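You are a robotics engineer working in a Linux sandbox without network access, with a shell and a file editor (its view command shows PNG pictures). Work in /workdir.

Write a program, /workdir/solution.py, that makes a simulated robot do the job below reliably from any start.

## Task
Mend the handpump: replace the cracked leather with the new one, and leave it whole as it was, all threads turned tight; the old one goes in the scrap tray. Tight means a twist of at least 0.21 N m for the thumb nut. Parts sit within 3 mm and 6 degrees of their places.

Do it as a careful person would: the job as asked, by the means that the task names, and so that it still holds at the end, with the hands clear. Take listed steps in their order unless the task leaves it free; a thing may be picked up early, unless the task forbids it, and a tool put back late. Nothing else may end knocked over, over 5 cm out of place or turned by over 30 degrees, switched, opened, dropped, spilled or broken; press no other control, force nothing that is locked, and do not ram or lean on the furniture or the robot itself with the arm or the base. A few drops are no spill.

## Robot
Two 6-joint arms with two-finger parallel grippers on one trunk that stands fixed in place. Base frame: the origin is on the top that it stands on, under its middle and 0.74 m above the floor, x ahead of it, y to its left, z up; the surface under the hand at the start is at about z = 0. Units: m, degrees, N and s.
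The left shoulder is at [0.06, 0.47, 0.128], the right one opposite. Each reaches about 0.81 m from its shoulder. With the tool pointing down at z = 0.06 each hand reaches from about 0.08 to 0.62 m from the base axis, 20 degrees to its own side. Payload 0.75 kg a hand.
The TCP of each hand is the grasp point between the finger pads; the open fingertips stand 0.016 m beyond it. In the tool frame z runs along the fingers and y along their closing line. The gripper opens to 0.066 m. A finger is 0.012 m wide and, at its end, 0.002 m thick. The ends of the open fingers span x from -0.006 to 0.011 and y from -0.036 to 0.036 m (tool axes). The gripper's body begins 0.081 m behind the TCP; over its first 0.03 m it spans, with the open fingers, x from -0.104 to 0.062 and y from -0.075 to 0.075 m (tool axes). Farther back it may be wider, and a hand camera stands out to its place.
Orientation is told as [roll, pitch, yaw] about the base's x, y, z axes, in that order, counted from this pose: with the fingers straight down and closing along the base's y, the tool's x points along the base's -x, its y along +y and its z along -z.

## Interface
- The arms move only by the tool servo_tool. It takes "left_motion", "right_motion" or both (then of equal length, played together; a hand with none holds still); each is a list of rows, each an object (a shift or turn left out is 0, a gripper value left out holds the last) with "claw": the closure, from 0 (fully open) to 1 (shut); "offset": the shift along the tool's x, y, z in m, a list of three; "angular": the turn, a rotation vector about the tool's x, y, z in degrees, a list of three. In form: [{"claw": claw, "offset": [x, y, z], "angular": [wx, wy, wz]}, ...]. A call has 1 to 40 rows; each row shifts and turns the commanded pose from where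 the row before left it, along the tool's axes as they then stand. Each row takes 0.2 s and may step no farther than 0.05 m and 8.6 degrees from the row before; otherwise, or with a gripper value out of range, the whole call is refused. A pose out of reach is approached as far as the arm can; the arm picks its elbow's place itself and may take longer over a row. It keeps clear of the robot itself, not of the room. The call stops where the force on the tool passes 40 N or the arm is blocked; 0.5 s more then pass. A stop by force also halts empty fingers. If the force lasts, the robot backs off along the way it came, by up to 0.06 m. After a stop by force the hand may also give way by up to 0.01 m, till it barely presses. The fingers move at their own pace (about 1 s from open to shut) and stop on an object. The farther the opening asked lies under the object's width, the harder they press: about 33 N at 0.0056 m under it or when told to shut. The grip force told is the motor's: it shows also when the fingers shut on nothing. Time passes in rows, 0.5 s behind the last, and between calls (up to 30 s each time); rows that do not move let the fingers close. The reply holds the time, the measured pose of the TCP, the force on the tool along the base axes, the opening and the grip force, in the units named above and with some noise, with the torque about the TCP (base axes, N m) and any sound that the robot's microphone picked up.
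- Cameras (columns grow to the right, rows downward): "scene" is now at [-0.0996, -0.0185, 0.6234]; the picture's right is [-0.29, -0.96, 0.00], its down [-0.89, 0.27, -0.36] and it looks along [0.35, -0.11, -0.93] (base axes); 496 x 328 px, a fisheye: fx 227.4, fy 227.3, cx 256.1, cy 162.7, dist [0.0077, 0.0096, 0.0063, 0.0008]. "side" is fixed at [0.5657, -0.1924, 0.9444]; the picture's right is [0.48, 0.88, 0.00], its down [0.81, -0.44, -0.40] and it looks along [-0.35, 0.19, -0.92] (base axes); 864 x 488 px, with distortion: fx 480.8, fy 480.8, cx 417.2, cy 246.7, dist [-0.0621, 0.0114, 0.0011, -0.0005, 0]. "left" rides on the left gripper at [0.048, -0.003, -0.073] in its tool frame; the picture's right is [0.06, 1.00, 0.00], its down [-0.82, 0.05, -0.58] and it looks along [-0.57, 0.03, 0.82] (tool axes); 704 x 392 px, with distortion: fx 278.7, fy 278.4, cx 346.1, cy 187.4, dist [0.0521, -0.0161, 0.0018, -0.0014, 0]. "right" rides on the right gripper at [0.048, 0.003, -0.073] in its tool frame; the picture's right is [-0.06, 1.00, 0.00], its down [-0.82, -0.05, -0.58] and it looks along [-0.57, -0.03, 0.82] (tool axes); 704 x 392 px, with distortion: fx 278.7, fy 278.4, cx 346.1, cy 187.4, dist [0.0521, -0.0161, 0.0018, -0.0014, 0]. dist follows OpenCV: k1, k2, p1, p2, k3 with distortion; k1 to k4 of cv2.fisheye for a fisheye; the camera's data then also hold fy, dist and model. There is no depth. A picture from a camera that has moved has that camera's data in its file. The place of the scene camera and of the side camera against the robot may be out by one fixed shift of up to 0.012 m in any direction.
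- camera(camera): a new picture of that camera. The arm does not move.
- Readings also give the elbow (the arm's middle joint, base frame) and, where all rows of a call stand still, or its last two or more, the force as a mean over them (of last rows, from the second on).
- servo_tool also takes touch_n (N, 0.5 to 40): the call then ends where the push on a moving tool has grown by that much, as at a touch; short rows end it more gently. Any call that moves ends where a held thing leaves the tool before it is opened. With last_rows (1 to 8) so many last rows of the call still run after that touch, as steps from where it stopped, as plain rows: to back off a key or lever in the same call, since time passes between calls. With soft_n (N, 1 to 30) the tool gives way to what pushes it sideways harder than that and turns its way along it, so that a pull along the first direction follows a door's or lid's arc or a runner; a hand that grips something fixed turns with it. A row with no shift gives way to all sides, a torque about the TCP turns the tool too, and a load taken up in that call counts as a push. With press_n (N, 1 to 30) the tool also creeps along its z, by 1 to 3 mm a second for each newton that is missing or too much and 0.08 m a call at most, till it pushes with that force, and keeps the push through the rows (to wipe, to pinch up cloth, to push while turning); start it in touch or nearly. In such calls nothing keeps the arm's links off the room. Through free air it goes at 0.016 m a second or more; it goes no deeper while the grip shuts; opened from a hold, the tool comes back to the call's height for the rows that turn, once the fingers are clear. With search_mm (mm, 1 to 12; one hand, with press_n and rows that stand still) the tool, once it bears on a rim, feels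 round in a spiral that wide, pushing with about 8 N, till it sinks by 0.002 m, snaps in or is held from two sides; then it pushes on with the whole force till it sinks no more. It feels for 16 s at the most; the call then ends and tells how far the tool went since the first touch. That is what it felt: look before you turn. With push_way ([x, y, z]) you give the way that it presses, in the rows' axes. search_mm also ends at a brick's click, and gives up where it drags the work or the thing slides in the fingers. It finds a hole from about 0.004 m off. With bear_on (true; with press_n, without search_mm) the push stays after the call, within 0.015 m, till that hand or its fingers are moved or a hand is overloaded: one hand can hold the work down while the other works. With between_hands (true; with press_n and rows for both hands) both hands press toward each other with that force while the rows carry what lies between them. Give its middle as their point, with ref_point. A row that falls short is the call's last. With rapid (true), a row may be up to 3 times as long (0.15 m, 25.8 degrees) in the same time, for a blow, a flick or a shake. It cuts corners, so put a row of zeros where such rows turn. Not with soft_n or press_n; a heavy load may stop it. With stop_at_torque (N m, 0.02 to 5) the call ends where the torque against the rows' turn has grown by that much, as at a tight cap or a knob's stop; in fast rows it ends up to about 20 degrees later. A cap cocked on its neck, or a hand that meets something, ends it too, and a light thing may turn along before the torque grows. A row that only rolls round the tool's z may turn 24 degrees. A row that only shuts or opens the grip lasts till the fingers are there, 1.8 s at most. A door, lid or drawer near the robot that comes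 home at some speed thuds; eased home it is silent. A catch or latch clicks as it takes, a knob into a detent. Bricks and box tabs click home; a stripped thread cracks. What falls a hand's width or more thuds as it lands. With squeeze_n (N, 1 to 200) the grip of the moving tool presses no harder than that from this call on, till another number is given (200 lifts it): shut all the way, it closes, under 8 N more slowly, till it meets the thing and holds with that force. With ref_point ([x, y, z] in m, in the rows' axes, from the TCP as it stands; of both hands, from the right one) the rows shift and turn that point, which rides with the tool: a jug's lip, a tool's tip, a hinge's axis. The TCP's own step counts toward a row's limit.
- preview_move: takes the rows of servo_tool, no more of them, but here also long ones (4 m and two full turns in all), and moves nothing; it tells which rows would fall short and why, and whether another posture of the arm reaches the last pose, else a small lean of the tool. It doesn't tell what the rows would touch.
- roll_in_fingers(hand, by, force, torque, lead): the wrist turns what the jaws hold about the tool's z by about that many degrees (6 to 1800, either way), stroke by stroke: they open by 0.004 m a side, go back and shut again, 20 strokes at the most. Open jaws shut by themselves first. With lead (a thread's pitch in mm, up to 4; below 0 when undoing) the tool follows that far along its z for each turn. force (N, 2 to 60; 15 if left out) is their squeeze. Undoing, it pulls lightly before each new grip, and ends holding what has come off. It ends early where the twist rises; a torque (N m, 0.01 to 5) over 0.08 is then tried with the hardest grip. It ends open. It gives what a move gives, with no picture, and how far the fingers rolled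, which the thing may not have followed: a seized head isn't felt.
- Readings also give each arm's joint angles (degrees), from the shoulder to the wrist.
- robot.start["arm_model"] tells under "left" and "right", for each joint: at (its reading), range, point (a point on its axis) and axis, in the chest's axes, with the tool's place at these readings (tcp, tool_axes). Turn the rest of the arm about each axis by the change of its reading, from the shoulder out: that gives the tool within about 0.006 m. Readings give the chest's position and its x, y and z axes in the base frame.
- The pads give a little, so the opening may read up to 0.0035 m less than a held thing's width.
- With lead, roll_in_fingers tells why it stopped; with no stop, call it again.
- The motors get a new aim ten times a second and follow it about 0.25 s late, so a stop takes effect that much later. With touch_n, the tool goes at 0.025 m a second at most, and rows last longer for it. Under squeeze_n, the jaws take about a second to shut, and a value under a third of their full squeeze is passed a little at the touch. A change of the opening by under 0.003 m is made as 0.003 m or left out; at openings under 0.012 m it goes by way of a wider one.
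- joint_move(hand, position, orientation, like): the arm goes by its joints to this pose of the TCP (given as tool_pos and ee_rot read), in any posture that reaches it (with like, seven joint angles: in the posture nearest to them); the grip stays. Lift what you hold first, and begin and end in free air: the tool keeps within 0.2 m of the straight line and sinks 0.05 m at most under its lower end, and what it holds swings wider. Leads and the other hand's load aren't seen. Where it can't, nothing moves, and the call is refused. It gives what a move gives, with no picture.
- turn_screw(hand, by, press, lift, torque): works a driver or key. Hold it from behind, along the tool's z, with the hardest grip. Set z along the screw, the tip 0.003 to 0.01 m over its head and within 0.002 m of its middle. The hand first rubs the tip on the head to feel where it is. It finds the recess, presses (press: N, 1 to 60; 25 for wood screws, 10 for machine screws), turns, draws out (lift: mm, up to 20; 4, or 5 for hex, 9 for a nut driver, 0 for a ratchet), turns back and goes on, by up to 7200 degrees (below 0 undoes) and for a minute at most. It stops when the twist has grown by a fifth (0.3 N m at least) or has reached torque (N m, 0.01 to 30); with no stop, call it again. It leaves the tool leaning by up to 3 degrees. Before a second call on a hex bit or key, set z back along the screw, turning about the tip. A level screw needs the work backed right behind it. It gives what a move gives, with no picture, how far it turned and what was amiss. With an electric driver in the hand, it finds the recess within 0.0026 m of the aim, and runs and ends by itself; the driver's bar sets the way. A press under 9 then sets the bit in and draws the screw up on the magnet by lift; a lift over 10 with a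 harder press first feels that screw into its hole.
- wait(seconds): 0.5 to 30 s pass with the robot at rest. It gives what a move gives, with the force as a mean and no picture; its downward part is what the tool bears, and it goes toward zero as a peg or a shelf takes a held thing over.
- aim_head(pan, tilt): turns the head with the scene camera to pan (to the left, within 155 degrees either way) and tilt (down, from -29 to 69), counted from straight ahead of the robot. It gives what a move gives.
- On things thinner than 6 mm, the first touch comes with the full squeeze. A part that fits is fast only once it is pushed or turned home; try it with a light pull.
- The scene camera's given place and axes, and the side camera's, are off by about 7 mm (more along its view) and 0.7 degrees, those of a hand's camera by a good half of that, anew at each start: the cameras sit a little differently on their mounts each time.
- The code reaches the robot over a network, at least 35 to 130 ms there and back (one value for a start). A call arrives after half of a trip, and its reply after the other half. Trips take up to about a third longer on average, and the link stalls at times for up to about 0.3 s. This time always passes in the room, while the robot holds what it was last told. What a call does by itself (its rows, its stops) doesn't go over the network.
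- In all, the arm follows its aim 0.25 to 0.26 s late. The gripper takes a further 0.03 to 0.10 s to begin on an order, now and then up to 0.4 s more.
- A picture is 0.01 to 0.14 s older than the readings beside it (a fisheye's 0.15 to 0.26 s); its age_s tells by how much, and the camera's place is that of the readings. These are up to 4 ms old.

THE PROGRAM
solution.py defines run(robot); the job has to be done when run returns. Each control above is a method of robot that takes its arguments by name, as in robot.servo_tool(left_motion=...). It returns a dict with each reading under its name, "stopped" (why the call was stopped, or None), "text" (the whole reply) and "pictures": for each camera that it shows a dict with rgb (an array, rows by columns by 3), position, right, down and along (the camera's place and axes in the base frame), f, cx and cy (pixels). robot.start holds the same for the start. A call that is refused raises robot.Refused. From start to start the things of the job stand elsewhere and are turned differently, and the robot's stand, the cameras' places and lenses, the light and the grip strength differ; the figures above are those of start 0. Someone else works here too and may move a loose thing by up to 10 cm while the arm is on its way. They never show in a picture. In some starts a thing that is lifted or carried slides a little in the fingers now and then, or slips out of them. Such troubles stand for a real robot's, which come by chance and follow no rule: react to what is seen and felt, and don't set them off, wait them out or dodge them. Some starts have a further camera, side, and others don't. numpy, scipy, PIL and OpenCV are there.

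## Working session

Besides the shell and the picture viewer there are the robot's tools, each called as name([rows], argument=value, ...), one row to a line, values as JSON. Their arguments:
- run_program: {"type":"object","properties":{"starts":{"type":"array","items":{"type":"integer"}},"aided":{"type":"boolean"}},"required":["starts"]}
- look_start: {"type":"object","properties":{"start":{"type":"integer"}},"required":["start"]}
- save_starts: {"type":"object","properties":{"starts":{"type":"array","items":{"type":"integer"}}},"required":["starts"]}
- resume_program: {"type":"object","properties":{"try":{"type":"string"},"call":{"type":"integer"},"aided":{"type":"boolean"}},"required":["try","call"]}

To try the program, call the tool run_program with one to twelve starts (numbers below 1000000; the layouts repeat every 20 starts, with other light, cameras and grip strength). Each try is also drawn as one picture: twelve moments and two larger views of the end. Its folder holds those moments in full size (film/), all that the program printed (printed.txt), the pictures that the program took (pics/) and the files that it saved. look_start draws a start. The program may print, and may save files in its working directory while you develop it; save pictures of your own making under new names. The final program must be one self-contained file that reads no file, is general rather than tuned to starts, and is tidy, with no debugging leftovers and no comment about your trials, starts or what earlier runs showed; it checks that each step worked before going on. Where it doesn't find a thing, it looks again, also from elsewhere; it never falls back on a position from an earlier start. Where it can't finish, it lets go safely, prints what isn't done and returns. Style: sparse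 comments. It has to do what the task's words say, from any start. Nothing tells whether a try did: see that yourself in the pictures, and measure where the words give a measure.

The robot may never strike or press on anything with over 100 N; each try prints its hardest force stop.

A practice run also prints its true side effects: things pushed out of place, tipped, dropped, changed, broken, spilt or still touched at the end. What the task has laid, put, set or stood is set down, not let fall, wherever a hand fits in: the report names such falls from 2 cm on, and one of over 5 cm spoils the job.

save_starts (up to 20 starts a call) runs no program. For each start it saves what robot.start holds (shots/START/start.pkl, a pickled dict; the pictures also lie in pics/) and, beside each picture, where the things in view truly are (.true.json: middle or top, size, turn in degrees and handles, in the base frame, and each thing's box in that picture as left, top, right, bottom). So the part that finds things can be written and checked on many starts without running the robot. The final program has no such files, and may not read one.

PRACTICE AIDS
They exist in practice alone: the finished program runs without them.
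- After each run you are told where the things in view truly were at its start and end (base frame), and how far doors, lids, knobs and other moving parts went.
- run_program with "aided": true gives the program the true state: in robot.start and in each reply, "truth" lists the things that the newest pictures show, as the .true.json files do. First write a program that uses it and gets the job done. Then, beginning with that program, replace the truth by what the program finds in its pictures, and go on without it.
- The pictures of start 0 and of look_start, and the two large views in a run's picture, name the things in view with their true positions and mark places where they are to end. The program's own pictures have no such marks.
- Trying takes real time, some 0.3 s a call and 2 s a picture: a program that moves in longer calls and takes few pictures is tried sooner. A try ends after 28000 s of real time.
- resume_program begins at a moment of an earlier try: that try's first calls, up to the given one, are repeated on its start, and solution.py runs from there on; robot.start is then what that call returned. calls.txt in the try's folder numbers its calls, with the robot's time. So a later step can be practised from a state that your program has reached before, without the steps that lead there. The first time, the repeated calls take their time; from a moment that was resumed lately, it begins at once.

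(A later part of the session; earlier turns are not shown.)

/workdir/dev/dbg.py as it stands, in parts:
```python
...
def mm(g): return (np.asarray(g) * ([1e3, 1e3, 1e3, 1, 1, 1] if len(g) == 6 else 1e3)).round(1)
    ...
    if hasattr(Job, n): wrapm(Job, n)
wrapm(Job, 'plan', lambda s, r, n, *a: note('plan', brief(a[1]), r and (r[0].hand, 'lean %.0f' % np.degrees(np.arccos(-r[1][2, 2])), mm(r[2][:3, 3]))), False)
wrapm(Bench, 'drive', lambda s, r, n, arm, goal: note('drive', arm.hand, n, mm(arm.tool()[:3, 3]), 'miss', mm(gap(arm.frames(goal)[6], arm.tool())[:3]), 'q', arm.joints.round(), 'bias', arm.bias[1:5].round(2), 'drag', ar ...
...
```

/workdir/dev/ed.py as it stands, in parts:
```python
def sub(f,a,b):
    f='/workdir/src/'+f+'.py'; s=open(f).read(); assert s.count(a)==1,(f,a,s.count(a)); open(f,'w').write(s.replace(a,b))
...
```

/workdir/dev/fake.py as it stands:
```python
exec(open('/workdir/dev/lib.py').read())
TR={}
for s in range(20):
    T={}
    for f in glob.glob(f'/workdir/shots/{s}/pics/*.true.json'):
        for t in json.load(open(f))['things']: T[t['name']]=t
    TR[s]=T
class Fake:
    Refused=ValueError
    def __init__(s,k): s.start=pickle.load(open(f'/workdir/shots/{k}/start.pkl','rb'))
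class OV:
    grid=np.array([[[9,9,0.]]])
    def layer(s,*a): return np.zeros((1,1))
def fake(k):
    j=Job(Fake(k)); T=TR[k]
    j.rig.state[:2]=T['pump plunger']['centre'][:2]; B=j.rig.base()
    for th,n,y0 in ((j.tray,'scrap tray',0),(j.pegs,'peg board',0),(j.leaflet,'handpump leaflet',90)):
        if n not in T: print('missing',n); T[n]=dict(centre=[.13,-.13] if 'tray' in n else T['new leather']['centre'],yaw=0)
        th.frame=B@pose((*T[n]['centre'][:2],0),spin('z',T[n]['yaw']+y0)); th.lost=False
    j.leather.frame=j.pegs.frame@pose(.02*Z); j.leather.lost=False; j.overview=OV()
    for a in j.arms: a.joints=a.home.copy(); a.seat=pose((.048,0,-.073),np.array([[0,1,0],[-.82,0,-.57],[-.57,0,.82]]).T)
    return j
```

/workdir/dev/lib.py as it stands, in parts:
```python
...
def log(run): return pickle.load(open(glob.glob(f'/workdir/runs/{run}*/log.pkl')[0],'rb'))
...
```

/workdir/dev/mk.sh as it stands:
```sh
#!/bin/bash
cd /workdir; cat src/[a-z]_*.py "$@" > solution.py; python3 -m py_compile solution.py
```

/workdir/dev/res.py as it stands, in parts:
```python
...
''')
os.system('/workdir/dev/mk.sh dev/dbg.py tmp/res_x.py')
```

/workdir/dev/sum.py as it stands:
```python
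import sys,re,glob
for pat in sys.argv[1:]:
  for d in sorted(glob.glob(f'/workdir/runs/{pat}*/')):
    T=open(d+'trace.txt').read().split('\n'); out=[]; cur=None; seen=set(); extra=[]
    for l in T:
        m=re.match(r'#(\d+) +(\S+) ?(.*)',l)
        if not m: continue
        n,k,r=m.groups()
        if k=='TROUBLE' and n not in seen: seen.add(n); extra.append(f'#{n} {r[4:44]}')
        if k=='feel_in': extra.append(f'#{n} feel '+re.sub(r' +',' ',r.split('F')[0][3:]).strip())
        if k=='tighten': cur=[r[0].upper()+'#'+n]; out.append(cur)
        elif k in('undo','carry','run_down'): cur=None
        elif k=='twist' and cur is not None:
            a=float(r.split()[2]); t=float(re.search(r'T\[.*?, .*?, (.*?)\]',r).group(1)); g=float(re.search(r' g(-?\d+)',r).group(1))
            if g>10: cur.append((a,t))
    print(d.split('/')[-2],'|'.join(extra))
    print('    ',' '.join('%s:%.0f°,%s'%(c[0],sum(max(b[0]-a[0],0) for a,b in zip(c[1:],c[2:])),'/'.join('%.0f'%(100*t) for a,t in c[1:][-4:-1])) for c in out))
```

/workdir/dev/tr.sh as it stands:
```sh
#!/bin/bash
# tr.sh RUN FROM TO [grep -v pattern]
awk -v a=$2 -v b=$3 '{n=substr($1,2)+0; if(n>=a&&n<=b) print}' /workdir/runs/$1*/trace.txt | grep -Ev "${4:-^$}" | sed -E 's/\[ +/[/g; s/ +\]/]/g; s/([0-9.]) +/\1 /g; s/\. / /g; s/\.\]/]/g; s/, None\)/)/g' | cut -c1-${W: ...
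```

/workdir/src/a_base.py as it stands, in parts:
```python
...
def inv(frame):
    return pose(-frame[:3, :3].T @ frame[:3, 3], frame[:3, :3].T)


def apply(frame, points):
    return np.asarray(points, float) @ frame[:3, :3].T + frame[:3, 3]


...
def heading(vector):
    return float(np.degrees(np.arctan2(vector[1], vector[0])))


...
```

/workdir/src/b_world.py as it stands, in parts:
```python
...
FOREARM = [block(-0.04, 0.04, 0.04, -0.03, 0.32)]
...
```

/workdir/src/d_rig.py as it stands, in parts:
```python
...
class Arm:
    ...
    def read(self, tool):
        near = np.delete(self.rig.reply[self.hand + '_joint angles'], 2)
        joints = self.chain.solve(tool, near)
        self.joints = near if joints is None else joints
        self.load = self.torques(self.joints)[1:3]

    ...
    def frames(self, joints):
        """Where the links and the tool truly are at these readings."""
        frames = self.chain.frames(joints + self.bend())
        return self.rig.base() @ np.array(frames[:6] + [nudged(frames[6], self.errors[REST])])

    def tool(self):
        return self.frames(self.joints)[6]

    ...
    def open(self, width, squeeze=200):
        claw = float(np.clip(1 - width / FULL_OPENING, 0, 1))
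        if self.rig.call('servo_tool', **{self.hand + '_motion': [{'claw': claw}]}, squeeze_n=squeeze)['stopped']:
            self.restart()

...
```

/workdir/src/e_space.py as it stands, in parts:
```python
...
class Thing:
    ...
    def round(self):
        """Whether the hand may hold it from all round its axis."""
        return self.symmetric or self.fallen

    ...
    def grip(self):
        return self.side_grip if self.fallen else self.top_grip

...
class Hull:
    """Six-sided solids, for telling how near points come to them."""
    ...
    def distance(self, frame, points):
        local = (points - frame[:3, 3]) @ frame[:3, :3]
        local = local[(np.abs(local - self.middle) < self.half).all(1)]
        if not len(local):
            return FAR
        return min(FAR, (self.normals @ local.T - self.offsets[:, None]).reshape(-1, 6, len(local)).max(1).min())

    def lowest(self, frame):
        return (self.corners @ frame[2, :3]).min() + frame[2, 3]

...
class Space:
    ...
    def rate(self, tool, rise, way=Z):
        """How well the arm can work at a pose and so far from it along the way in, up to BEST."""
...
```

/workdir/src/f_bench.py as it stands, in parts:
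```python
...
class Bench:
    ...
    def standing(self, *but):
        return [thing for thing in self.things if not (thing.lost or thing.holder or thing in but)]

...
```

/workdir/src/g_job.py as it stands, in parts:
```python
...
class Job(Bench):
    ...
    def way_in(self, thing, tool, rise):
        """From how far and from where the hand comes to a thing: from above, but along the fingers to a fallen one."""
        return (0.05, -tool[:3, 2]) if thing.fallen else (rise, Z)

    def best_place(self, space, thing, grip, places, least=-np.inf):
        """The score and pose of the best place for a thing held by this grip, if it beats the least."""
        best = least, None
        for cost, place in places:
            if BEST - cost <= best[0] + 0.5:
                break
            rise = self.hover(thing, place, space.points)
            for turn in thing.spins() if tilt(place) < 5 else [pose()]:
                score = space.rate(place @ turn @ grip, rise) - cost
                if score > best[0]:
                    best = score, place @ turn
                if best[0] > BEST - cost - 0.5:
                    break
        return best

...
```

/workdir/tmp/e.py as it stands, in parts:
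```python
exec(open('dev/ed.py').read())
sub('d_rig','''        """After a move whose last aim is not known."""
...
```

View /workdir/runs/026_start3/film.png

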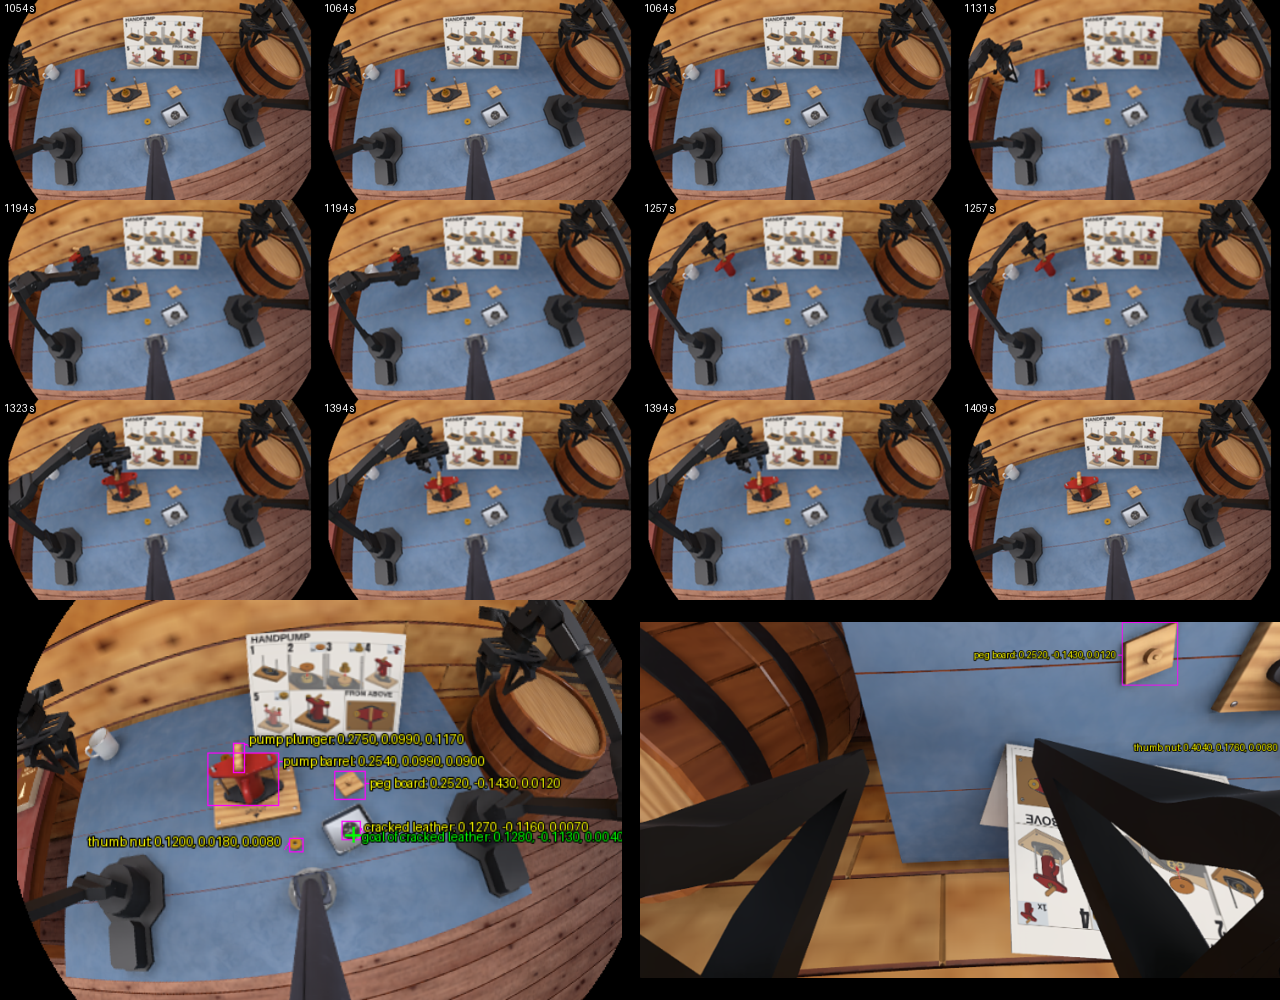

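```bash
cd /workdir; cat > tmp/q2.py <<'E'
exec(open('/workdir/dev/fake.py').read())
L=log('026'); dev=[r['dev'] for n,kw,r in L[:80] if 'dev' in r][-1]
j=fake(3); B=inv(dev['base']); j.rig.state[:3]=*B[:2,3],heading(B[:,0])
for t,(n,p,lost,seated,held) in zip(j.things,dev['things']): t.frame,t.lost,t.seated=p,lost,seated
arm=j.arms[0]
for k in range(73,88):
    r=L[k][2]
    if 'left_tool_pos' not in r: continue
    q=np.delete(r['left_joint angles'],2); F=arm.frames(q)
    d={t.name[:6]:round(1e3*Hull(FOREARM).distance(F[2],apply(t.frame,t.points))) for t in j.standing()}
    print(k+1,L[k][0],q,'tcp',mm(F[6][:3,3]),'wrist',mm(F[4][:3,3]),'elbow',mm(F[2][:3,3]),'low %.0f'%(1e3*Hull(FOREARM).lowest(F[2])),{a:b for a,b in d.items() if b<50},'LEANT' if 'leant' in r['text'] else '')
E
python3 tmp/q2.py; grep -l "leant" runs/*/trace.txt | while read f; do echo $f $(grep -c leant $f); done
```

```text
missing scrap tray
74 servo_tool [  43.9   33.9  116.7 -100.2   79.3  152.9] tcp [218.7 219.   63.9] wrist [ 48.8 115.2  79.8] elbow [-53.5 216.  343.2] low 43 {'pump': 21} 
75 servo_tool [  43.9   33.9  116.7 -100.    79.4  152.8] tcp [218.3 219.7  63.9] wrist [ 48.8 115.2  79.8] elbow [-53.5 216.  343.2] low 43 {'pump': 21} 
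76 servo_tool [  43.9   33.9  116.6 -100.3   79.4  152.8] tcp [219.2 218.6  64.7] wrist [ 49.1 114.9  80.1] elbow [-53.5 216.  343.2] low 43 {'pump': 21} 
77 servo_tool [ 46.8  33.8 117.5 -98.1  80.9 153.2] tcp [203.7 208.3  63.5] wrist [ 33.2 105.2  78.4] elbow [-61.7 208.6 343.6] low 42 {'pump': 9, 'weight': 40, 'new le': 34} 
79 servo_tool [ 50.6  33.7 118.6 -93.6  83.4 153.8] tcp [180.  200.9  61.6] wrist [12.1 93.7 76.4] elbow [-72.8 199.5 344. ] low 40 {'pump': -16, 'weight': 19, 'new le': 26} LEANT
80 servo_tool [ 50.6  33.7 118.6 -93.5  83.4 153.8] tcp [179.9 201.1  61.4] wrist [12.1 93.7 76.4] elbow [-72.8 199.5 344. ] low 40 {'pump': -16, 'weight': 19, 'new le': 26} LEANT
81 servo_tool [ 42.3  14.4 110.  -41.4  88.   33. ] tcp [ 99.3 262.4 104. ] wrist [ 68.4 110.7 230.4] elbow [-111.   277.8  403.4] low 186 {'pump': 37} LEANT
82 joint_move [ 42.3  14.4 110.  -41.4  88.   33. ] tcp [ 99.3 262.4 104. ] wrist [ 68.4 110.7 230.4] elbow [-111.   277.8  403.4] low 186 {'pump': 37} 
83 servo_tool [ 19.6   9.2  77.4   0.8  93.6 -94.7] tcp [169.4 226.  228.1] wrist [173.6 227.4 427.9] elbow [-107.5  331.2  414.3] low 373 {} 
84 servo_tool [  18.3    8.9   75.5    3.2   94.1 -101.4] tcp [173.2 225.6 240.5] wrist [174.6 236.9 439.9] elbow [-108.1  334.   414.9] low 373 {} 
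85 servo_tool [  18.4   15.6   72.4    3.1   90.3 -101.4] tcp [205.7 213.9 207.3] wrist [206.3 225.2 406.8] elbow [-77.2 323.1 400.6] low 360 {} 
86 servo_tool [  18.5   17.9   68.6    3.1   88.  -100.9] tcp [227.9 205.4 210. ] wrist [216.  221.  408.9] elbow [-67.1 319.3 394.8] low 353 {} 
87 servo_tool [  18.6   21.8   68.7    3.1   87.8 -101.4] tcp [232.1 203.1 177.7] wrist [232.8 214.3 377.1] elbow [-50.4 313.2 384. ] low 337 {} 
runs/026_start3/trace.txt 3
```

```bash
cd /workdir; python3 - <<'E'
exec(open('dev/ed.py').read())
f='src/g_job.py'
sub(f,"return (0.05, -tool[:3, 2]) if thing.fallen else (rise, Z)","return (0.045 + thing.grip.width / 2, -tool[:3, 2]) if thing.fallen else (rise, Z)")
sub(f,"""                score = space.rate(place @ turn @ grip, rise) - cost
                if score > best[0]:
""","""                tool = place @ turn @ grip
                score = space.rate(tool, rise) - cost
                if thing.fallen and score > best[0]:
                    score = min(score, space.rate(tool, *self.way_in(thing, tool, rise)) - cost)
                if score > best[0]:
""")
s=open('dev/dbg.py').read()
s=s.replace("np.degrees(np.arccos(-r[1][2, 2]))","np.degrees(np.arccos(np.clip(-r[1][2, 2], -1, 1)))")
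open('dev/dbg.py','w').write(s)
E
cat dev/ed.py; END=10 python3 dev/res.py 019_start6 731 9
```

```text
def sub(f,a,b):
    f='/workdir/src/'+f+'.py'; s=open(f).read(); assert s.count(a)==1,(f,a,s.count(a)); open(f,'w').write(s.replace(a,b))
def between(f,a,z,b):
    """replace from a up to (not including) z; z None = end"""
    f='/workdir/src/'+f+'.py'; s=open(f).read(); assert s.count(a)==1,(f,a,s.count(a)); i=s.index(a); j=len(s) if z is None else s.index(z,i+1); open(f,'w').write(s[:i]+b+s[j:])Traceback (most recent call last):
  File "<stdin>", line 3, in <module>
  File "<string>", line 2, in sub
FileNotFoundError: [Errno 2] No such file or directory: '/workdir/src/src/g_job.py.py'
```

resume_program(try="019_start6", call=731, aided=true)

```text
start 6: the program ran to its end; ended at 1581 s after 215 calls; force stops 0; side effects: none; picture: runs/027_start6/film.png
truly, at the start (base frame, m): new leather middle [0.419, -0.126, 0.023], turned -76.0 degrees; pump barrel middle [0.354, 0.05, 0.09], turned -90.0 degrees; thumb nut middle [0.375, 0.114, 0.15], turned -90.0 degrees; thumb nut middle [0.375, -0.014, 0.15], turned -90.0 degrees; lift pump scrap top [0.317, -0.278, 0.004], turned -102.0 degrees; pump plunger middle [0.375, 0.05, 0.117], slid to -0.0 (shut 0.0, open 0.04); scrap tray middle [0.317, -0.278, 0.013], turned -102.0 degrees; peg board middle [0.419, -0.126, 0.012], turned -76.0 degrees; handpump leaflet middle [0.637, -0.142, 0.133], turned -82.0 degrees
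truly, at the end (base frame, m): new leather middle [0.375, 0.05, 0.045], turned -106.0 degrees; pump barrel middle [0.354, 0.051, 0.09], turned -90.0 degrees; thumb nut middle [0.347, 0.236, 0.008], turned -7.0 degrees; thumb nut middle [0.308, -0.121, 0.008], turned 75.0 degrees; cracked leather middle [0.316, -0.279, 0.007], turned 15.0 degrees; lift pump scrap top [0.316, -0.282, 0.004], turned -102.0 degrees; scrap tray middle [0.316, -0.282, 0.013], turned -102.0 degrees; pump plunger middle [0.375, 0.051, 0.117], slid to 0.0002 (shut 0.0, open 0.04)
truly, parts that move: pump plunger slides from 0 (shut) to 40 (open) mm: -0 at the start, -0 to 1.3 on the way, 0.2 at the end
The pump is mended.
calls 215 pictures 32 cpu 96
```

```bash
cd /workdir; python3 - <<'E'
exec(open('dev/ed.py').read())
f='g_job'
sub(f,"return (0.05, -tool[:3, 2]) if thing.fallen else (rise, Z)","return (0.045 + thing.grip.width / 2, -tool[:3, 2]) if thing.fallen else (rise, Z)")
sub(f,"""                score = space.rate(place @ turn @ grip, rise) - cost
                if score > best[0]:
""","""                tool = place @ turn @ grip
                score = space.rate(tool, rise) - cost
                if thing.fallen and score > best[0]:
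                    score = min(score, space.rate(tool, *self.way_in(thing, tool, rise)) - cost)
                if score > best[0]:
""")
s=open('dev/dbg.py').read()
s=s.replace("np.degrees(np.arccos(-r[1][2, 2]))","np.degrees(np.arccos(np.clip(-r[1][2, 2], -1, 1)))")
open('dev/dbg.py','w').write(s)
E
W=150 dev/tr.sh 027 25 165 'learn|fit barrel s0\.[0-3]|settle|open' | awk '{k=$1 $2; if(k!=p) print; p=k}' | head -60
```

```text
#25 carry barrel [0 0 30] 0.0262 t=1165
#25 seek barrel t=1165
#25 scan barrel  1 t=1165
#27 drive left 2 [-197.9 185.1 239.1] miss [-0.1 0.7 -2.5] q [64 -20 108 1 89 -56] bias [0.15 -0.18 -0.04 0.23] drag [1.13 0.59]
#29 fit barrel s0.74 n117 u1.6 d [-2.8 5.5 -0.7 -0.4 0.1 2] at [-64 185.3 86.3] tilt 67.2 T(-114, 181, -55)113
#29 plan aside ('left', 'lean 85', array([-225.1, -195.2,    0]))
#29 take barrel left [6.7 3.9 78.7] t=1173
#34 drive left 4 [-158.8 152.8 107.6] miss [0.8 1.5 -0.2] q [79 -4 124 -29 64 -70] bias [-0.08 -0.12 -0.09 0.04] drag [0.99 0.57]
#35 fit barrel s0.63 n99 u0.8 d [-0.8 -0.9 -1.4 -0.1 -0.1 -0.2] at [-64.8 184.4 84.9] tilt 67.2 T(-114, 181, -55)113
#37 fit barrel s0.67 n90 u0.5 d [-0.3 -0.1 1 -0.1 0 -0.1] at [-65.1 184.2 85.7] tilt 67.1 T(-114, 181, -55)113
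#42 fit barrel s0.68 n88 u1.9 d [-1.6 4.1 0.5 -0.4 -0.1 1.9] at [-66.7 188.3 86.2] tilt 67.1 T(-115, 183, -55)113
#53 push h/lag/side/F -31.0/-1.0/2.6/-5 -24.1/0.9/2.9/-7 -18.7/0.4/2.4/-5 -13.7/0.0/2.8/-6 -10.9/-2.2/1.3/-7 -4.0/-0.3/3.3/-7 0.1/-1.2/1.1/-5
#54 fit barrel s0.47 n58 u0.8 d [0.5 -0.1 -0.3 0.8 -1.1 -0.5] at [-67.1 187.7 121.9] tilt 68.5 T(-117, 180, -17)114
#54 put left barrel aside 0.0 t=1214
#59 drive left 5 [-221.3 -187.6 104.4] miss [-0.5 -0.7 5.9] q [67 41 90 116 57 -138] bias [-0.37 -0.05 0.24 -0.14] drag [1.21 0.15]
#60 fit barrel s0.50 n92 u1.0 d [0.1 0.2 -1.3 0.1 1.1 0.3] at [-224.2 -191.8 26.2] tilt 1.4 T(-246, -201, 24)2
#63 fit barrel s0.53 n94 u0.1 d [-0.1 0 -0 -0 0.1 0] at [-225 -194.5 11.6] tilt 0.1 T(-246, -202, 12)
#78 push h/lag/side/F 18.1/0.5/0.9/1 16.5/0.9/1.2/2 13.4/-0.3/0.7/2 12.1/0.8/0.3/1 9.7/0.3/0.4/2 8.4/1.0/0.2/1 7.7/2.4/0.8/3 7.9/4.5/0.9/6 7.8/6.4/1.4
#82 fit barrel s0.75 n110 u1.2 d [2.6 1.3 0.2 -0.4 -0.4 0] at [-221.3 -199.7 1.2] tilt 0.5 T(-243, -206, 0)
#83 plan [0 0 30] ('right', 'lean 28', array([0.,  0., 30]))
#83 take barrel right [-4.4 -2.1 145.5] t=1282
#89 drive left 5 [-139.6 371.1 321.1] miss [1.1 1.3 -1.9] q [16 -30 100 0 109 16] bias [0.16 0.1 0.08 -0.14] drag [1.17 0.38]
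#92 drive right 3 [-224.7 -202.3 178.9] miss [-0.3 -0.6 2.2] q [78 -20 125 -6 47 -127] bias [0.02 -0.13 0.08 0.22] drag [0.93 0.42]
#93 fit barrel s0.70 n127 u1.7 d [-2.9 2.9 -1.6 0 -0.1 -0.8] at [-224.2 -196.7 -0.4] tilt 0.1 T(-243, -206, 0)
#98 fit barrel s0.64 n123 u0.2 d [0.2 -0.2 -0.3 -0.1 -0 0] at [-224.1 -196.9 -0.7] tilt 0.1 T(-243, -206, 0)
#101 fit barrel s0.59 n114 u0.3 d [0.3 -0.2 0 -0.1 -0.1 0] at [-223.8 -197 -0.7] tilt 0.2 T(-243, -206, 0)
#112 push h/lag/side/F -34.3/-4.3/1.3/-7 -27.7/-2.7/1.0/-7 -24.3/-4.3/1.1/-7 -18.6/-3.6/1.1/-5 -14.3/-4.3/1.9/-6 -8.4/-3.4/0.1/-7 -2.5/-2.5/0.4/-5 1.4
#115 push h/lag/side/F -1.0/-0.8/1.0/-5 1.6/-3.1/1.8/-5
#116 fit barrel s0.40 n72 u1.2 d [2.1 -0.2 -4.3 -0.5 0.4 -0.1] at [-225.4 -199.6 37.5] tilt 1.8 T(-242, -209, 40)4
#116 put right barrel [0 0 30] 0.0262 t=1357
#124 drive right 8 [-5.9 -1.6 229.8] miss [-0.4 0.4 2.5] q [64 36 41 -13 76 -112] bias [0.41 -0.49 0.06 0.44] drag [0.99 0.36]
#125 fit barrel s0.41 n74 u0.3 d [0 0.1 0.2 -0.1 0 -0.3] at [-1.5 1.3 78.9] tilt 0.5 T(-20, -6, 82)4
#129 fit barrel s0.45 n82 u0.2 d [0 0.1 0.1 -0 0 0.1] at [0.3 1.5 84.2] tilt 0.1 T(-21, -4, 87)3
#134 fit barrel s0.44 n81 u0.1 d [-0.1 0 -0 -0 -0 0.1] at [-2.9 1.8 62.9] tilt 0.4 T(-23, -4, 66)3
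#137 fit barrel s0.44 n81 u0.1 d [0 0.1 -0.1 -0.1 0 0.1] at [-1.2 3.1 60.3] tilt 0.4 T(-22, -3, 63)2
#141 fit barrel s0.47 n84 u0.3 d [-0.1 0.1 0 -0.3 -0.1 -0.2] at [-1.6 2 59.6] tilt 0.4 T(-23, -1, 62)2
#154 fit barrel s0.46 n83 u0.2 d [0.1 0.1 -0.2 -0.1 0.1 0.1] at [-2 1.9 58.8] tilt 0.1 T(-23, -2, 61)2
#156 fit barrel s0.49 n88 u1.0 d [0.1 0.3 0.4 -1 -0.1 -0.6] at [-1.3 2.6 58.7] tilt 0.6 T(-23, 1, 61)1
```

```bash
cd /workdir; dev/mk.sh dev/dbg.py; (timeout 500 python3 dev/t3.py 0 9 12 17 2>&1 | cut -c1-220)
```

```text
 0 [0, inf] [8, 2]|leL0 20/17 r1,2 c23 @-0.17,0.07|riR14 20/16 r1,2 c19 @-0.11,-0.19|baL14 21/15 r1,4 c13 @0.05,0.25|weL0 16/16 r4,2 c11 @-0.15,-0.03|crR10 7/18 r3,5 c9|neR25 19/10 r1,4 c10|weL0 21/16 r1,4 c11|baL14 21/2
 9 [0, 25] [0, 0]|leL0 20/16 r1,3 c22 @0.13,0.14|riL0 20/15 r1,4 c21 @0.21,0.18|baL0 21/12 r1,4 c13 @0.23,0.34|weL5 17/15 r3,3 c11 @-0.05,-0.18|crR5 11/18 r4,5 c11|neL0 17/15 r3,3 c12|weL5 20/17 r3,5 c11|baL0 21/21 r1,4 
12 [0, 8] [8, 0]|leL0 20/17 r1,2 c23 @-0.16,0.10|riR0 20/17 r1,2 c23 @-0.16,-0.10|baL9 21/15 r1,4 c13 @0.10,0.24|weR0 17/15 r3,4 c13 @-0.08,-0.18|crR0 15/19 r4,3 c12|neR0 20/15 r1,5 c12|weR0 21/17 r1,5 c13|baL9 21/21 r1,
17 [0, inf] [0, 1]|leL0 20/17 r1,2 c23 @0.10,0.16|riL0 20/16 r1,3 c23 @0.15,0.08|baL0 21/14 r1,5 c13 @0.17,0.30|weL0 16/18 r4,3 c11 @-0.16,0.00|crR10 6/18 r3,4 c9|neL4 16/15 r3,5 c11|weL0 21/16 r3,4 c11|baL0 21/21 r1,5 c
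```

run_program(starts=[110,111,112,113,114,115,116,117,118,119], aided=true)

```text
start 110: the program ran to its end; ended at 2050 s after 1281 calls; force stops 0; side effects: none; picture: runs/028_start110/film.png
truly, at the start (base frame, m): new leather middle [0.308, -0.123, 0.023], turned -61.0 degrees; pump barrel middle [0.304, 0.05, 0.09], turned -90.0 degrees; thumb nut middle [0.325, 0.114, 0.15], turned -90.0 degrees; thumb nut middle [0.325, -0.014, 0.15], turned -90.0 degrees; lift pump scrap top [0.368, -0.272, 0.004], turned -102.0 degrees; pump plunger middle [0.325, 0.05, 0.117], slid to -0.0 (shut 0.0, open 0.04); peg board middle [0.308, -0.123, 0.012], turned -61.0 degrees; scrap tray middle [0.368, -0.272, 0.013], turned -102.0 degrees; handpump leaflet middle [0.575, -0.299, 0.133], turned -96.0 degrees
truly, at the end (base frame, m): new leather middle [0.325, 0.05, 0.045], turned -116.0 degrees; pump barrel middle [0.303, 0.049, 0.09], turned -90.0 degrees; thumb nut middle [0.325, 0.114, 0.15], turned -12.0 degrees; thumb nut middle [0.325, -0.014, 0.15], turned 125.0 degrees; cracked leather middle [0.367, -0.277, 0.007], turned -165.0 degrees; lift pump scrap top [0.367, -0.277, 0.004], turned -102.0 degrees; scrap tray middle [0.367, -0.277, 0.013], turned -102.0 degrees; handpump leaflet middle [0.575, -0.299, 0.133], turned -96.0 degrees; pump plunger middle [0.325, 0.049, 0.117], slid to -0.0 (shut 0.0, open 0.04); peg board middle [0.308, -0.123, 0.012], turned -61.0 degrees
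truly, parts that move: pump plunger slides from 0 (shut) to 40 (open) mm: -0 at the start, -0 to 1.1 on the way, -0 at the end
Trying again: the barrel does not go down into its place
Trying again: the barrel does not go down into its place
Trying again: the barrel does not go down into its place
The pump is mended.
calls 1281 pictures 163 cpu 167

start 111: the program ran to its end; ended at 1112 s after 532 calls; force stops 0; side effects: none; picture: runs/028_start111/film.png
truly, at the start (base frame, m): new leather middle [0.222, -0.113, 0.023], turned -100.0 degrees; pump barrel middle [0.204, 0.1, 0.09], turned -90.0 degrees; thumb nut middle [0.225, 0.164, 0.15], turned -90.0 degrees; thumb nut middle [0.225, 0.036, 0.15], turned -90.0 degrees; lift pump scrap top [0.138, -0.223, 0.004], turned -89.0 degrees; pump plunger middle [0.225, 0.1, 0.117], slid to -0.0 (shut 0.0, open 0.04); handpump leaflet middle [0.437, -0.222, 0.133], turned -73.0 degrees; peg board middle [0.222, -0.113, 0.012], turned -100.0 degrees; scrap tray middle [0.138, -0.223, 0.013], turned -89.0 degrees
truly, at the end (base frame, m): new leather middle [0.222, -0.113, 0.023], turned -100.0 degrees; pump barrel middle [0.203, 0.1, 0.09], turned -90.0 degrees; thumb nut middle [0.361, 0.225, 0.008], turned -7.0 degrees; thumb nut middle [0.38, 0.123, 0.008], turned -16.0 degrees; lift pump scrap top [0.138, -0.223, 0.004], turned -89.0 degrees; handpump leaflet middle [0.437, -0.222, 0.133], turned -73.0 degrees; pump plunger middle [0.224, 0.1, 0.117], slid to -0.0 (shut 0.0, open 0.04); scrap tray middle [0.138, -0.223, 0.013], turned -89.0 degrees; peg board middle [0.222, -0.113, 0.012], turned -100.0 degrees
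truly, parts that move: pump plunger slides from 0 (shut) to 40 (open) mm: -0 at the start, -0 to 0.2 on the way, -0 at the end
Trying again: the barrel slipped out of the fingers
Trying again: the barrel was not found
Trying again: the barrel was not found
Trying again: the barrel was not found
Trying again: the barrel was not found
Trying again: the barrel was not found
Stopped: the barrel was not found. Not done: lift off the barrel; take off the weight; lay the cracked leather in the tray; fit the new leather; put the weight back; put the barrel back; screw on the left thumb nut; screw on the right thumb nut; tighten the thumb nuts
calls 532 pictures 103 cpu 248

start 112: the program ran to its end; ended at 1959 s after 1196 calls; force stops 0; side effects: none; picture: runs/028_start112/film.png
truly, at the start (base frame, m): new leather middle [0.303, -0.173, 0.023], turned -83.0 degrees; pump barrel middle [0.254, 0.0, 0.09], turned -90.0 degrees; thumb nut middle [0.275, 0.064, 0.15], turned -90.0 degrees; thumb nut middle [0.275, -0.064, 0.15], turned -90.0 degrees; lift pump scrap top [0.261, -0.32, 0.004], turned -113.0 degrees; pump plunger middle [0.275, 0.0, 0.117], slid to -0.0 (shut 0.0, open 0.04); peg board middle [0.303, -0.173, 0.012], turned -83.0 degrees; handpump leaflet middle [0.507, -0.144, 0.133], turned -98.0 degrees; scrap tray middle [0.261, -0.32, 0.013], turned -113.0 degrees; enamel mug middle [0.569, 0.557, 0.043], turned 110.0 degrees
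truly, at the end (base frame, m): new leather middle [0.276, 0.0, 0.045], turned 46.0 degrees; pump barrel middle [0.253, -0.001, 0.09], turned -90.0 degrees; thumb nut middle [0.275, 0.064, 0.15], turned 179.0 degrees; thumb nut middle [0.275, -0.064, 0.15], turned 137.0 degrees; cracked leather middle [0.256, -0.323, 0.007], turned 102.0 degrees; lift pump scrap top [0.259, -0.324, 0.004], turned -113.0 degrees; scrap tray middle [0.259, -0.324, 0.013], turned -113.0 degrees; peg board middle [0.303, -0.173, 0.012], turned -83.0 degrees; handpump leaflet middle [0.507, -0.144, 0.133], turned -98.0 degrees
truly, parts that move: pump plunger slides from 0 (shut) to 40 (open) mm: -0 at the start, -0 to 1.8 on the way, -0 at the end
Trying again: the right hand met something at the right thumb nut
The pump is mended.
calls 1196 pictures 157 cpu 149

start 113: the program ran to its end; ended at 970 s after 643 calls; force stops 1, the hardest at 40 N; side effects: lift pump leather is still touched; picture: runs/028_start113/film.png
truly, at the start (base frame, m): new leather middle [0.3, -0.222, 0.023], turned -108.0 degrees; pump barrel middle [0.304, 0.0, 0.09], turned -90.0 degrees; thumb nut middle [0.325, 0.064, 0.15], turned -90.0 degrees; thumb nut middle [0.325, -0.064, 0.15], turned -90.0 degrees; lift pump scrap top [0.327, -0.378, 0.004], turned -111.0 degrees; pump plunger middle [0.325, 0.0, 0.117], slid to -0.0 (shut 0.0, open 0.04); peg board middle [0.3, -0.222, 0.012], turned -108.0 degrees; handpump leaflet middle [0.526, -0.296, 0.133], turned -91.0 degrees; scrap tray middle [0.327, -0.378, 0.013], turned -111.0 degrees; enamel mug middle [0.619, 0.557, 0.043], turned 110.0 degrees
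truly, at the end (base frame, m): new leather middle [0.235, -0.417, 0.312], turned -114.0 degrees; valve weight middle [0.158, 0.0, 0.012], turned -97.0 degrees; pump barrel middle [0.364, 0.254, 0.06], turned -90.0 degrees; thumb nut middle [0.156, 0.099, 0.008], turned -2.0 degrees; thumb nut middle [0.156, -0.101, 0.008], turned -12.0 degrees; cracked leather middle [0.328, -0.373, 0.007], turned 121.0 degrees; lift pump scrap top [0.328, -0.372, 0.004], turned -111.0 degrees; pump plunger middle [0.386, 0.254, 0.087], slid to 0.0 (shut 0.0, open 0.04); scrap tray middle [0.328, -0.372, 0.013], turned -111.0 degrees; peg board middle [0.3, -0.222, 0.012], turned -108.0 degrees; handpump leaflet middle [0.526, -0.296, 0.133], turned -91.0 degrees
truly, parts that move: pump plunger slides from 0 (shut) to 40 (open) mm: -0 at the start, -0 to 0.5 on the way, 0 at the end
Trying again: the new leather does not go down into its place
Trying again: the right arm was stopped (stopped in row 2 (right hand): the force on the tool passed its limit at 40 N (the readings are from after the stop); the commanded pose is now the measured one)
Trying again: the new leather is not seen where it should be
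Trying again: the new leather is not seen where it should be
Trying again: the new leather is not seen where it should be
Trying again: the new leather is not seen where it should be
Stopped: the new leather is not seen where it should be. Not done: fit the new leather; put the weight back; put the barrel back; screw on the left thumb nut; screw on the right thumb nut; tighten the thumb nuts
Trying again: the new leather is not seen where it should be
Trying again: the new leather is not seen where it should be
Trying again: the new leather is not seen where it should be
Trying again: the new leather is not seen where it should be
Trying again: the new leather is not seen where it should be
Trying again: the new leather is not seen where it should be
calls 643 pictures 108 cpu 84

start 114: the program ran to its end; ended at 1704 s after 1087 calls; force stops 0; side effects: none; picture: runs/028_start114/film.png
truly, at the start (base frame, m): new leather middle [0.19, -0.1, 0.023], turned -60.0 degrees; pump barrel middle [0.204, 0.1, 0.09], turned -90.0 degrees; thumb nut middle [0.225, 0.164, 0.15], turned -90.0 degrees; thumb nut middle [0.225, 0.036, 0.15], turned -90.0 degrees; lift pump scrap top [0.248, -0.233, 0.004], turned -75.0 degrees; pump plunger middle [0.225, 0.1, 0.117], slid to -0.0 (shut 0.0, open 0.04); handpump leaflet middle [0.46, -0.076, 0.133], turned -97.0 degrees; peg board middle [0.19, -0.1, 0.012], turned -60.0 degrees; scrap tray middle [0.248, -0.233, 0.013], turned -75.0 degrees
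truly, at the end (base frame, m): new leather middle [0.225, 0.1, 0.045], turned 74.0 degrees; pump barrel middle [0.204, 0.101, 0.09], turned -90.0 degrees; thumb nut middle [0.225, 0.164, 0.15], turned -162.0 degrees; thumb nut middle [0.225, 0.036, 0.15], turned -170.0 degrees; cracked leather middle [0.247, -0.237, 0.007], turned 45.0 degrees; lift pump scrap top [0.25, -0.237, 0.004], turned -75.0 degrees; scrap tray middle [0.25, -0.237, 0.013], turned -75.0 degrees; pump plunger middle [0.226, 0.101, 0.118], slid to 0.0009 (shut 0.0, open 0.04)
truly, parts that move: pump plunger slides from 0 (shut) to 40 (open) mm: -0 at the start, -0 to 1.6 on the way, 0.9 at the end
Trying again: the weight is not seen where it should be
The pump is mended.
calls 1087 pictures 153 cpu 146

start 115: the program ran to its end; ended at 1577 s after 1003 calls; force stops 0; side effects: none; picture: runs/028_start115/film.png
truly, at the start (base frame, m): new leather middle [0.18, -0.075, 0.023], turned -110.0 degrees; pump barrel middle [0.154, 0.1, 0.09], turned -90.0 degrees; thumb nut middle [0.175, 0.164, 0.15], turned -90.0 degrees; thumb nut middle [0.175, 0.036, 0.15], turned -90.0 degrees; lift pump scrap top [0.172, -0.205, 0.004], turned -172.0 degrees; pump plunger middle [0.175, 0.1, 0.117], slid to -0.0 (shut 0.0, open 0.04); handpump leaflet middle [0.398, -0.128, 0.133], turned -77.0 degrees; peg board middle [0.18, -0.075, 0.012], turned -110.0 degrees; scrap tray middle [0.172, -0.205, 0.013], turned -172.0 degrees
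truly, at the end (base frame, m): new leather middle [0.175, 0.1, 0.045], turned -180.0 degrees; pump barrel middle [0.153, 0.101, 0.09], turned -90.0 degrees; thumb nut middle [0.175, 0.164, 0.15], turned -162.0 degrees; thumb nut middle [0.175, 0.036, 0.15], turned -92.0 degrees; cracked leather middle [0.169, -0.205, 0.007], turned 61.0 degrees; lift pump scrap top [0.167, -0.205, 0.004], turned -172.0 degrees; pump plunger middle [0.174, 0.101, 0.117], slid to -0.0 (shut 0.0, open 0.04); scrap tray middle [0.167, -0.205, 0.013], turned -172.0 degrees; handpump leaflet middle [0.398, -0.128, 0.133], turned -77.0 degrees; enamel mug middle [0.469, 0.657, 0.043], turned 110.0 degrees
truly, parts that move: pump plunger slides from 0 (shut) to 40 (open) mm: -0 at the start, -0 to 1.6 on the way, -0 at the end
The pump is mended.
calls 1003 pictures 143 cpu 149

start 116: the program ran to its end; ended at 1696 s after 1101 calls; force stops 0; side effects: none; picture: runs/028_start116/film.png
truly, at the start (base frame, m): new leather middle [0.196, -0.078, 0.023], turned -79.0 degrees; pump barrel middle [0.254, 0.1, 0.09], turned -90.0 degrees; thumb nut middle [0.275, 0.164, 0.15], turned -90.0 degrees; thumb nut middle [0.275, 0.036, 0.15], turned -90.0 degrees; lift pump scrap top [0.236, -0.267, 0.004], turned -97.0 degrees; pump plunger middle [0.275, 0.1, 0.117], slid to -0.0 (shut 0.0, open 0.04); peg board middle [0.196, -0.078, 0.012], turned -79.0 degrees; scrap tray middle [0.236, -0.267, 0.013], turned -97.0 degrees; handpump leaflet middle [0.527, -0.217, 0.133], turned -79.0 degrees
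truly, at the end (base frame, m): new leather middle [0.275, 0.099, 0.045], turned 30.0 degrees; pump barrel middle [0.254, 0.101, 0.09], turned -90.0 degrees; thumb nut middle [0.275, 0.164, 0.15], turned -54.0 degrees; thumb nut middle [0.275, 0.036, 0.15], turned -148.0 degrees; cracked leather middle [0.236, -0.263, 0.007], turned -165.0 degrees; lift pump scrap top [0.237, -0.262, 0.004], turned -97.0 degrees; scrap tray middle [0.237, -0.262, 0.013], turned -97.0 degrees; pump plunger middle [0.275, 0.101, 0.117], slid to -0.0 (shut 0.0, open 0.04); handpump leaflet middle [0.527, -0.217, 0.133], turned -79.0 degrees
truly, parts that move: pump plunger slides from 0 (shut) to 40 (open) mm: -0 at the start, -0 to 1.5 on the way, -0 at the end
The pump is mended.
calls 1101 pictures 142 cpu 120

start 117: the program ran to its end; ended at 1794 s after 1113 calls; force stops 0; side effects: none; picture: runs/028_start117/film.png
truly, at the start (base frame, m): new leather middle [0.21, -0.092, 0.023], turned -67.0 degrees; pump barrel middle [0.254, 0.1, 0.09], turned -90.0 degrees; thumb nut middle [0.275, 0.164, 0.15], turned -90.0 degrees; thumb nut middle [0.275, 0.036, 0.15], turned -90.0 degrees; lift pump scrap top [0.27, -0.22, 0.004], turned -103.0 degrees; pump plunger middle [0.275, 0.1, 0.117], slid to -0.0 (shut 0.0, open 0.04); handpump leaflet middle [0.458, -0.272, 0.133], turned -85.0 degrees; scrap tray middle [0.27, -0.22, 0.013], turned -103.0 degrees; peg board middle [0.21, -0.092, 0.012], turned -67.0 degrees
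truly, at the end (base frame, m): new leather middle [0.275, 0.1, 0.045], turned 45.0 degrees; pump barrel middle [0.255, 0.1, 0.09], turned -90.0 degrees; thumb nut middle [0.275, 0.164, 0.15], turned -156.0 degrees; thumb nut middle [0.275, 0.036, 0.15], turned -14.0 degrees; cracked leather middle [0.271, -0.223, 0.007], turned -164.0 degrees; lift pump scrap top [0.27, -0.223, 0.004], turned -103.0 degrees; handpump leaflet middle [0.458, -0.272, 0.133], turned -85.0 degrees; pump plunger middle [0.276, 0.1, 0.117], slid to -0.0 (shut 0.0, open 0.04); scrap tray middle [0.27, -0.223, 0.013], turned -103.0 degrees
truly, parts that move: pump plunger slides from 0 (shut) to 40 (open) mm: -0 at the start, -0 to 1.4 on the way, -0 at the end
The pump is mended.
calls 1113 pictures 150 cpu 137

start 118: the program ran to its end; ended at 1863 s after 1187 calls; force stops 0; side effects: none; picture: runs/028_start118/film.png
truly, at the start (base frame, m): new leather middle [0.182, -0.148, 0.023], turned -84.0 degrees; pump barrel middle [0.204, 0.05, 0.09], turned -90.0 degrees; thumb nut middle [0.225, 0.114, 0.15], turned -90.0 degrees; thumb nut middle [0.225, -0.014, 0.15], turned -90.0 degrees; lift pump scrap top [0.256, -0.323, 0.004], turned -94.0 degrees; pump plunger middle [0.225, 0.05, 0.117], slid to -0.0 (shut 0.0, open 0.04); handpump leaflet middle [0.436, -0.113, 0.133], turned -95.0 degrees; peg board middle [0.182, -0.148, 0.012], turned -84.0 degrees; scrap tray middle [0.256, -0.323, 0.013], turned -94.0 degrees
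truly, at the end (base frame, m): new leather middle [0.225, 0.05, 0.045], turned 105.0 degrees; pump barrel middle [0.204, 0.051, 0.09], turned -90.0 degrees; thumb nut middle [0.225, 0.114, 0.15], turned -46.0 degrees; thumb nut middle [0.225, -0.014, 0.15], turned -46.0 degrees; cracked leather middle [0.251, -0.324, 0.007], turned -45.0 degrees; lift pump scrap top [0.256, -0.323, 0.004], turned -94.0 degrees; scrap tray middle [0.256, -0.323, 0.013], turned -94.0 degrees; peg board middle [0.182, -0.149, 0.012], turned -84.0 degrees; pump plunger middle [0.225, 0.051, 0.117], slid to -0.0 (shut 0.0, open 0.04); handpump leaflet middle [0.436, -0.113, 0.133], turned -95.0 degrees; enamel mug middle [0.519, 0.607, 0.043], turned 110.0 degrees
truly, parts that move: pump plunger slides from 0 (shut) to 40 (open) mm: -0 at the start, -0 to 1.5 on the way, -0 at the end
The pump is mended.
calls 1187 pictures 151 cpu 152

start 119: the program ran to its end; ended at 1856 s after 1136 calls; force stops 0; side effects: none; picture: runs/028_start119/film.png
truly, at the start (base frame, m): new leather middle [0.219, -0.192, 0.023], turned -84.0 degrees; pump barrel middle [0.254, 0.0, 0.09], turned -90.0 degrees; thumb nut middle [0.275, 0.064, 0.15], turned -90.0 degrees; thumb nut middle [0.275, -0.064, 0.15], turned -90.0 degrees; lift pump scrap top [0.351, -0.188, 0.004], turned -154.0 degrees; pump plunger middle [0.275, 0.0, 0.117], slid to -0.0 (shut 0.0, open 0.04); scrap tray middle [0.351, -0.188, 0.013], turned -154.0 degrees; peg board middle [0.219, -0.192, 0.012], turned -84.0 degrees; handpump leaflet middle [0.55, -0.206, 0.133], turned -86.0 degrees
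truly, at the end (base frame, m): new leather middle [0.274, 0.0, 0.045], turned -45.0 degrees; pump barrel middle [0.254, 0.0, 0.09], turned -90.0 degrees; thumb nut middle [0.275, 0.064, 0.15], turned -14.0 degrees; thumb nut middle [0.275, -0.064, 0.15], turned 27.0 degrees; cracked leather middle [0.346, -0.188, 0.007], turned 74.0 degrees; lift pump scrap top [0.347, -0.19, 0.004], turned -154.0 degrees; peg board middle [0.217, -0.193, 0.012], turned -84.0 degrees; scrap tray middle [0.347, -0.19, 0.013], turned -154.0 degrees; handpump leaflet middle [0.55, -0.206, 0.133], turned -86.0 degrees
truly, parts that move: pump plunger slides from 0 (shut) to 40 (open) mm: -0 at the start, -0 to 1.5 on the way, -0 at the end
The pump is mended.
calls 1136 pictures 150 cpu 155
```

```bash
cd /workdir; python3 dev/sum.py 028 | cut -c1-330; grep -n "TROUBLE" runs/028_start111/trace.txt | head -3
```

```text
028_start110 #363 barrel does not go down into its place|#372 barrel does not go down into its place|#381 barrel does not go down into its place|#768 feel [ 0.8 64.6 149. ]|#909 feel [ -0.3 -63.8 147.8]
     R#1013:363°,27/28/-7 L#1102:259°,26/33/38 R#1173:40°,29/33/37 L#1216:24°,-1/47/58 R#1248:11°,30/33/36
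028_start111 #308 barrel slipped out of the fingers|#344 barrel was not found|#381 barrel was not found|#418 barrel was not found|#455 barrel was not found|#492 barrel was not found|#529 barrel was not found
     
028_start112 #964 right hand met something at the right th
     R#954:0°, R#965:268°,29/37/5 L#1034:391°,29/30/33 R#1130:43°,25/32/28 L#1170:3°,31/45/54
028_start113 #572 feel [ 0.4 5.5 55.5]|#576 new leather does not go down into its pl|#588 right arm was stopped (stopped in row 2 |#596 new leather is not seen where it should |#600 new leather is not seen where it should |#604 new leather is not seen where it should |#608 new leather is not seen where it should |#612 new leathe
     
028_start114 #489 feel [-0.5 0.2 43.3]|#503 weight is not seen where it should be
     R#899:241°,25/27/0 L#965:190°,33/34/39 R#1029:11°,25/33/36 L#1057:14°,5/48/56
028_start115 
     R#830:164°,26/25/1 L#887:124°,22/34/38 R#936:30°,28/31/33 L#974:5°,25/32/40
028_start116 #595 feel [ 0.4 -0.3 46.7]|#736 feel [ 1. 64.4 148.2]
     R#936:164°,24/31/-9 L#983:87°,32/26/38 R#1030:53°,34/29/35 L#1076:3°,13/41/43
028_start117 #726 feel [ 0.3 64.5 149.1]|#833 feel [ -0. -63.9 148.2]
     R#899:492°,23/30/-12 L#1003:249°,2/36/45 R#1060:8°,31/33/36 L#1085:9°,26/29/42
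028_start118 #602 feel [-1. 0.6 46.9]|#660 feel [-0.9 -3.3 51.7]|#865 feel [ 0.4 -64.3 147.7]
     R#965:325°,25/26/-2 L#1049:217°,22/34/37 R#1113:25°,29/33/35 L#1158:9°,29/35/39
028_start119 #737 feel [ 0.6 64.2 147.6]|#855 feel [ 2. -63.4 147.3]
     R#928:314°,23/28/6 L#1007:317°,34/29/38 R#1078:10°,26/29/36 L#1105:12°,1/34/42
365:#308   TROUBLE the barrel slipped out of the fingers
366:#308  TROUBLE the barrel slipped out of the fingers
407:#344   TROUBLE the barrel was not found
```

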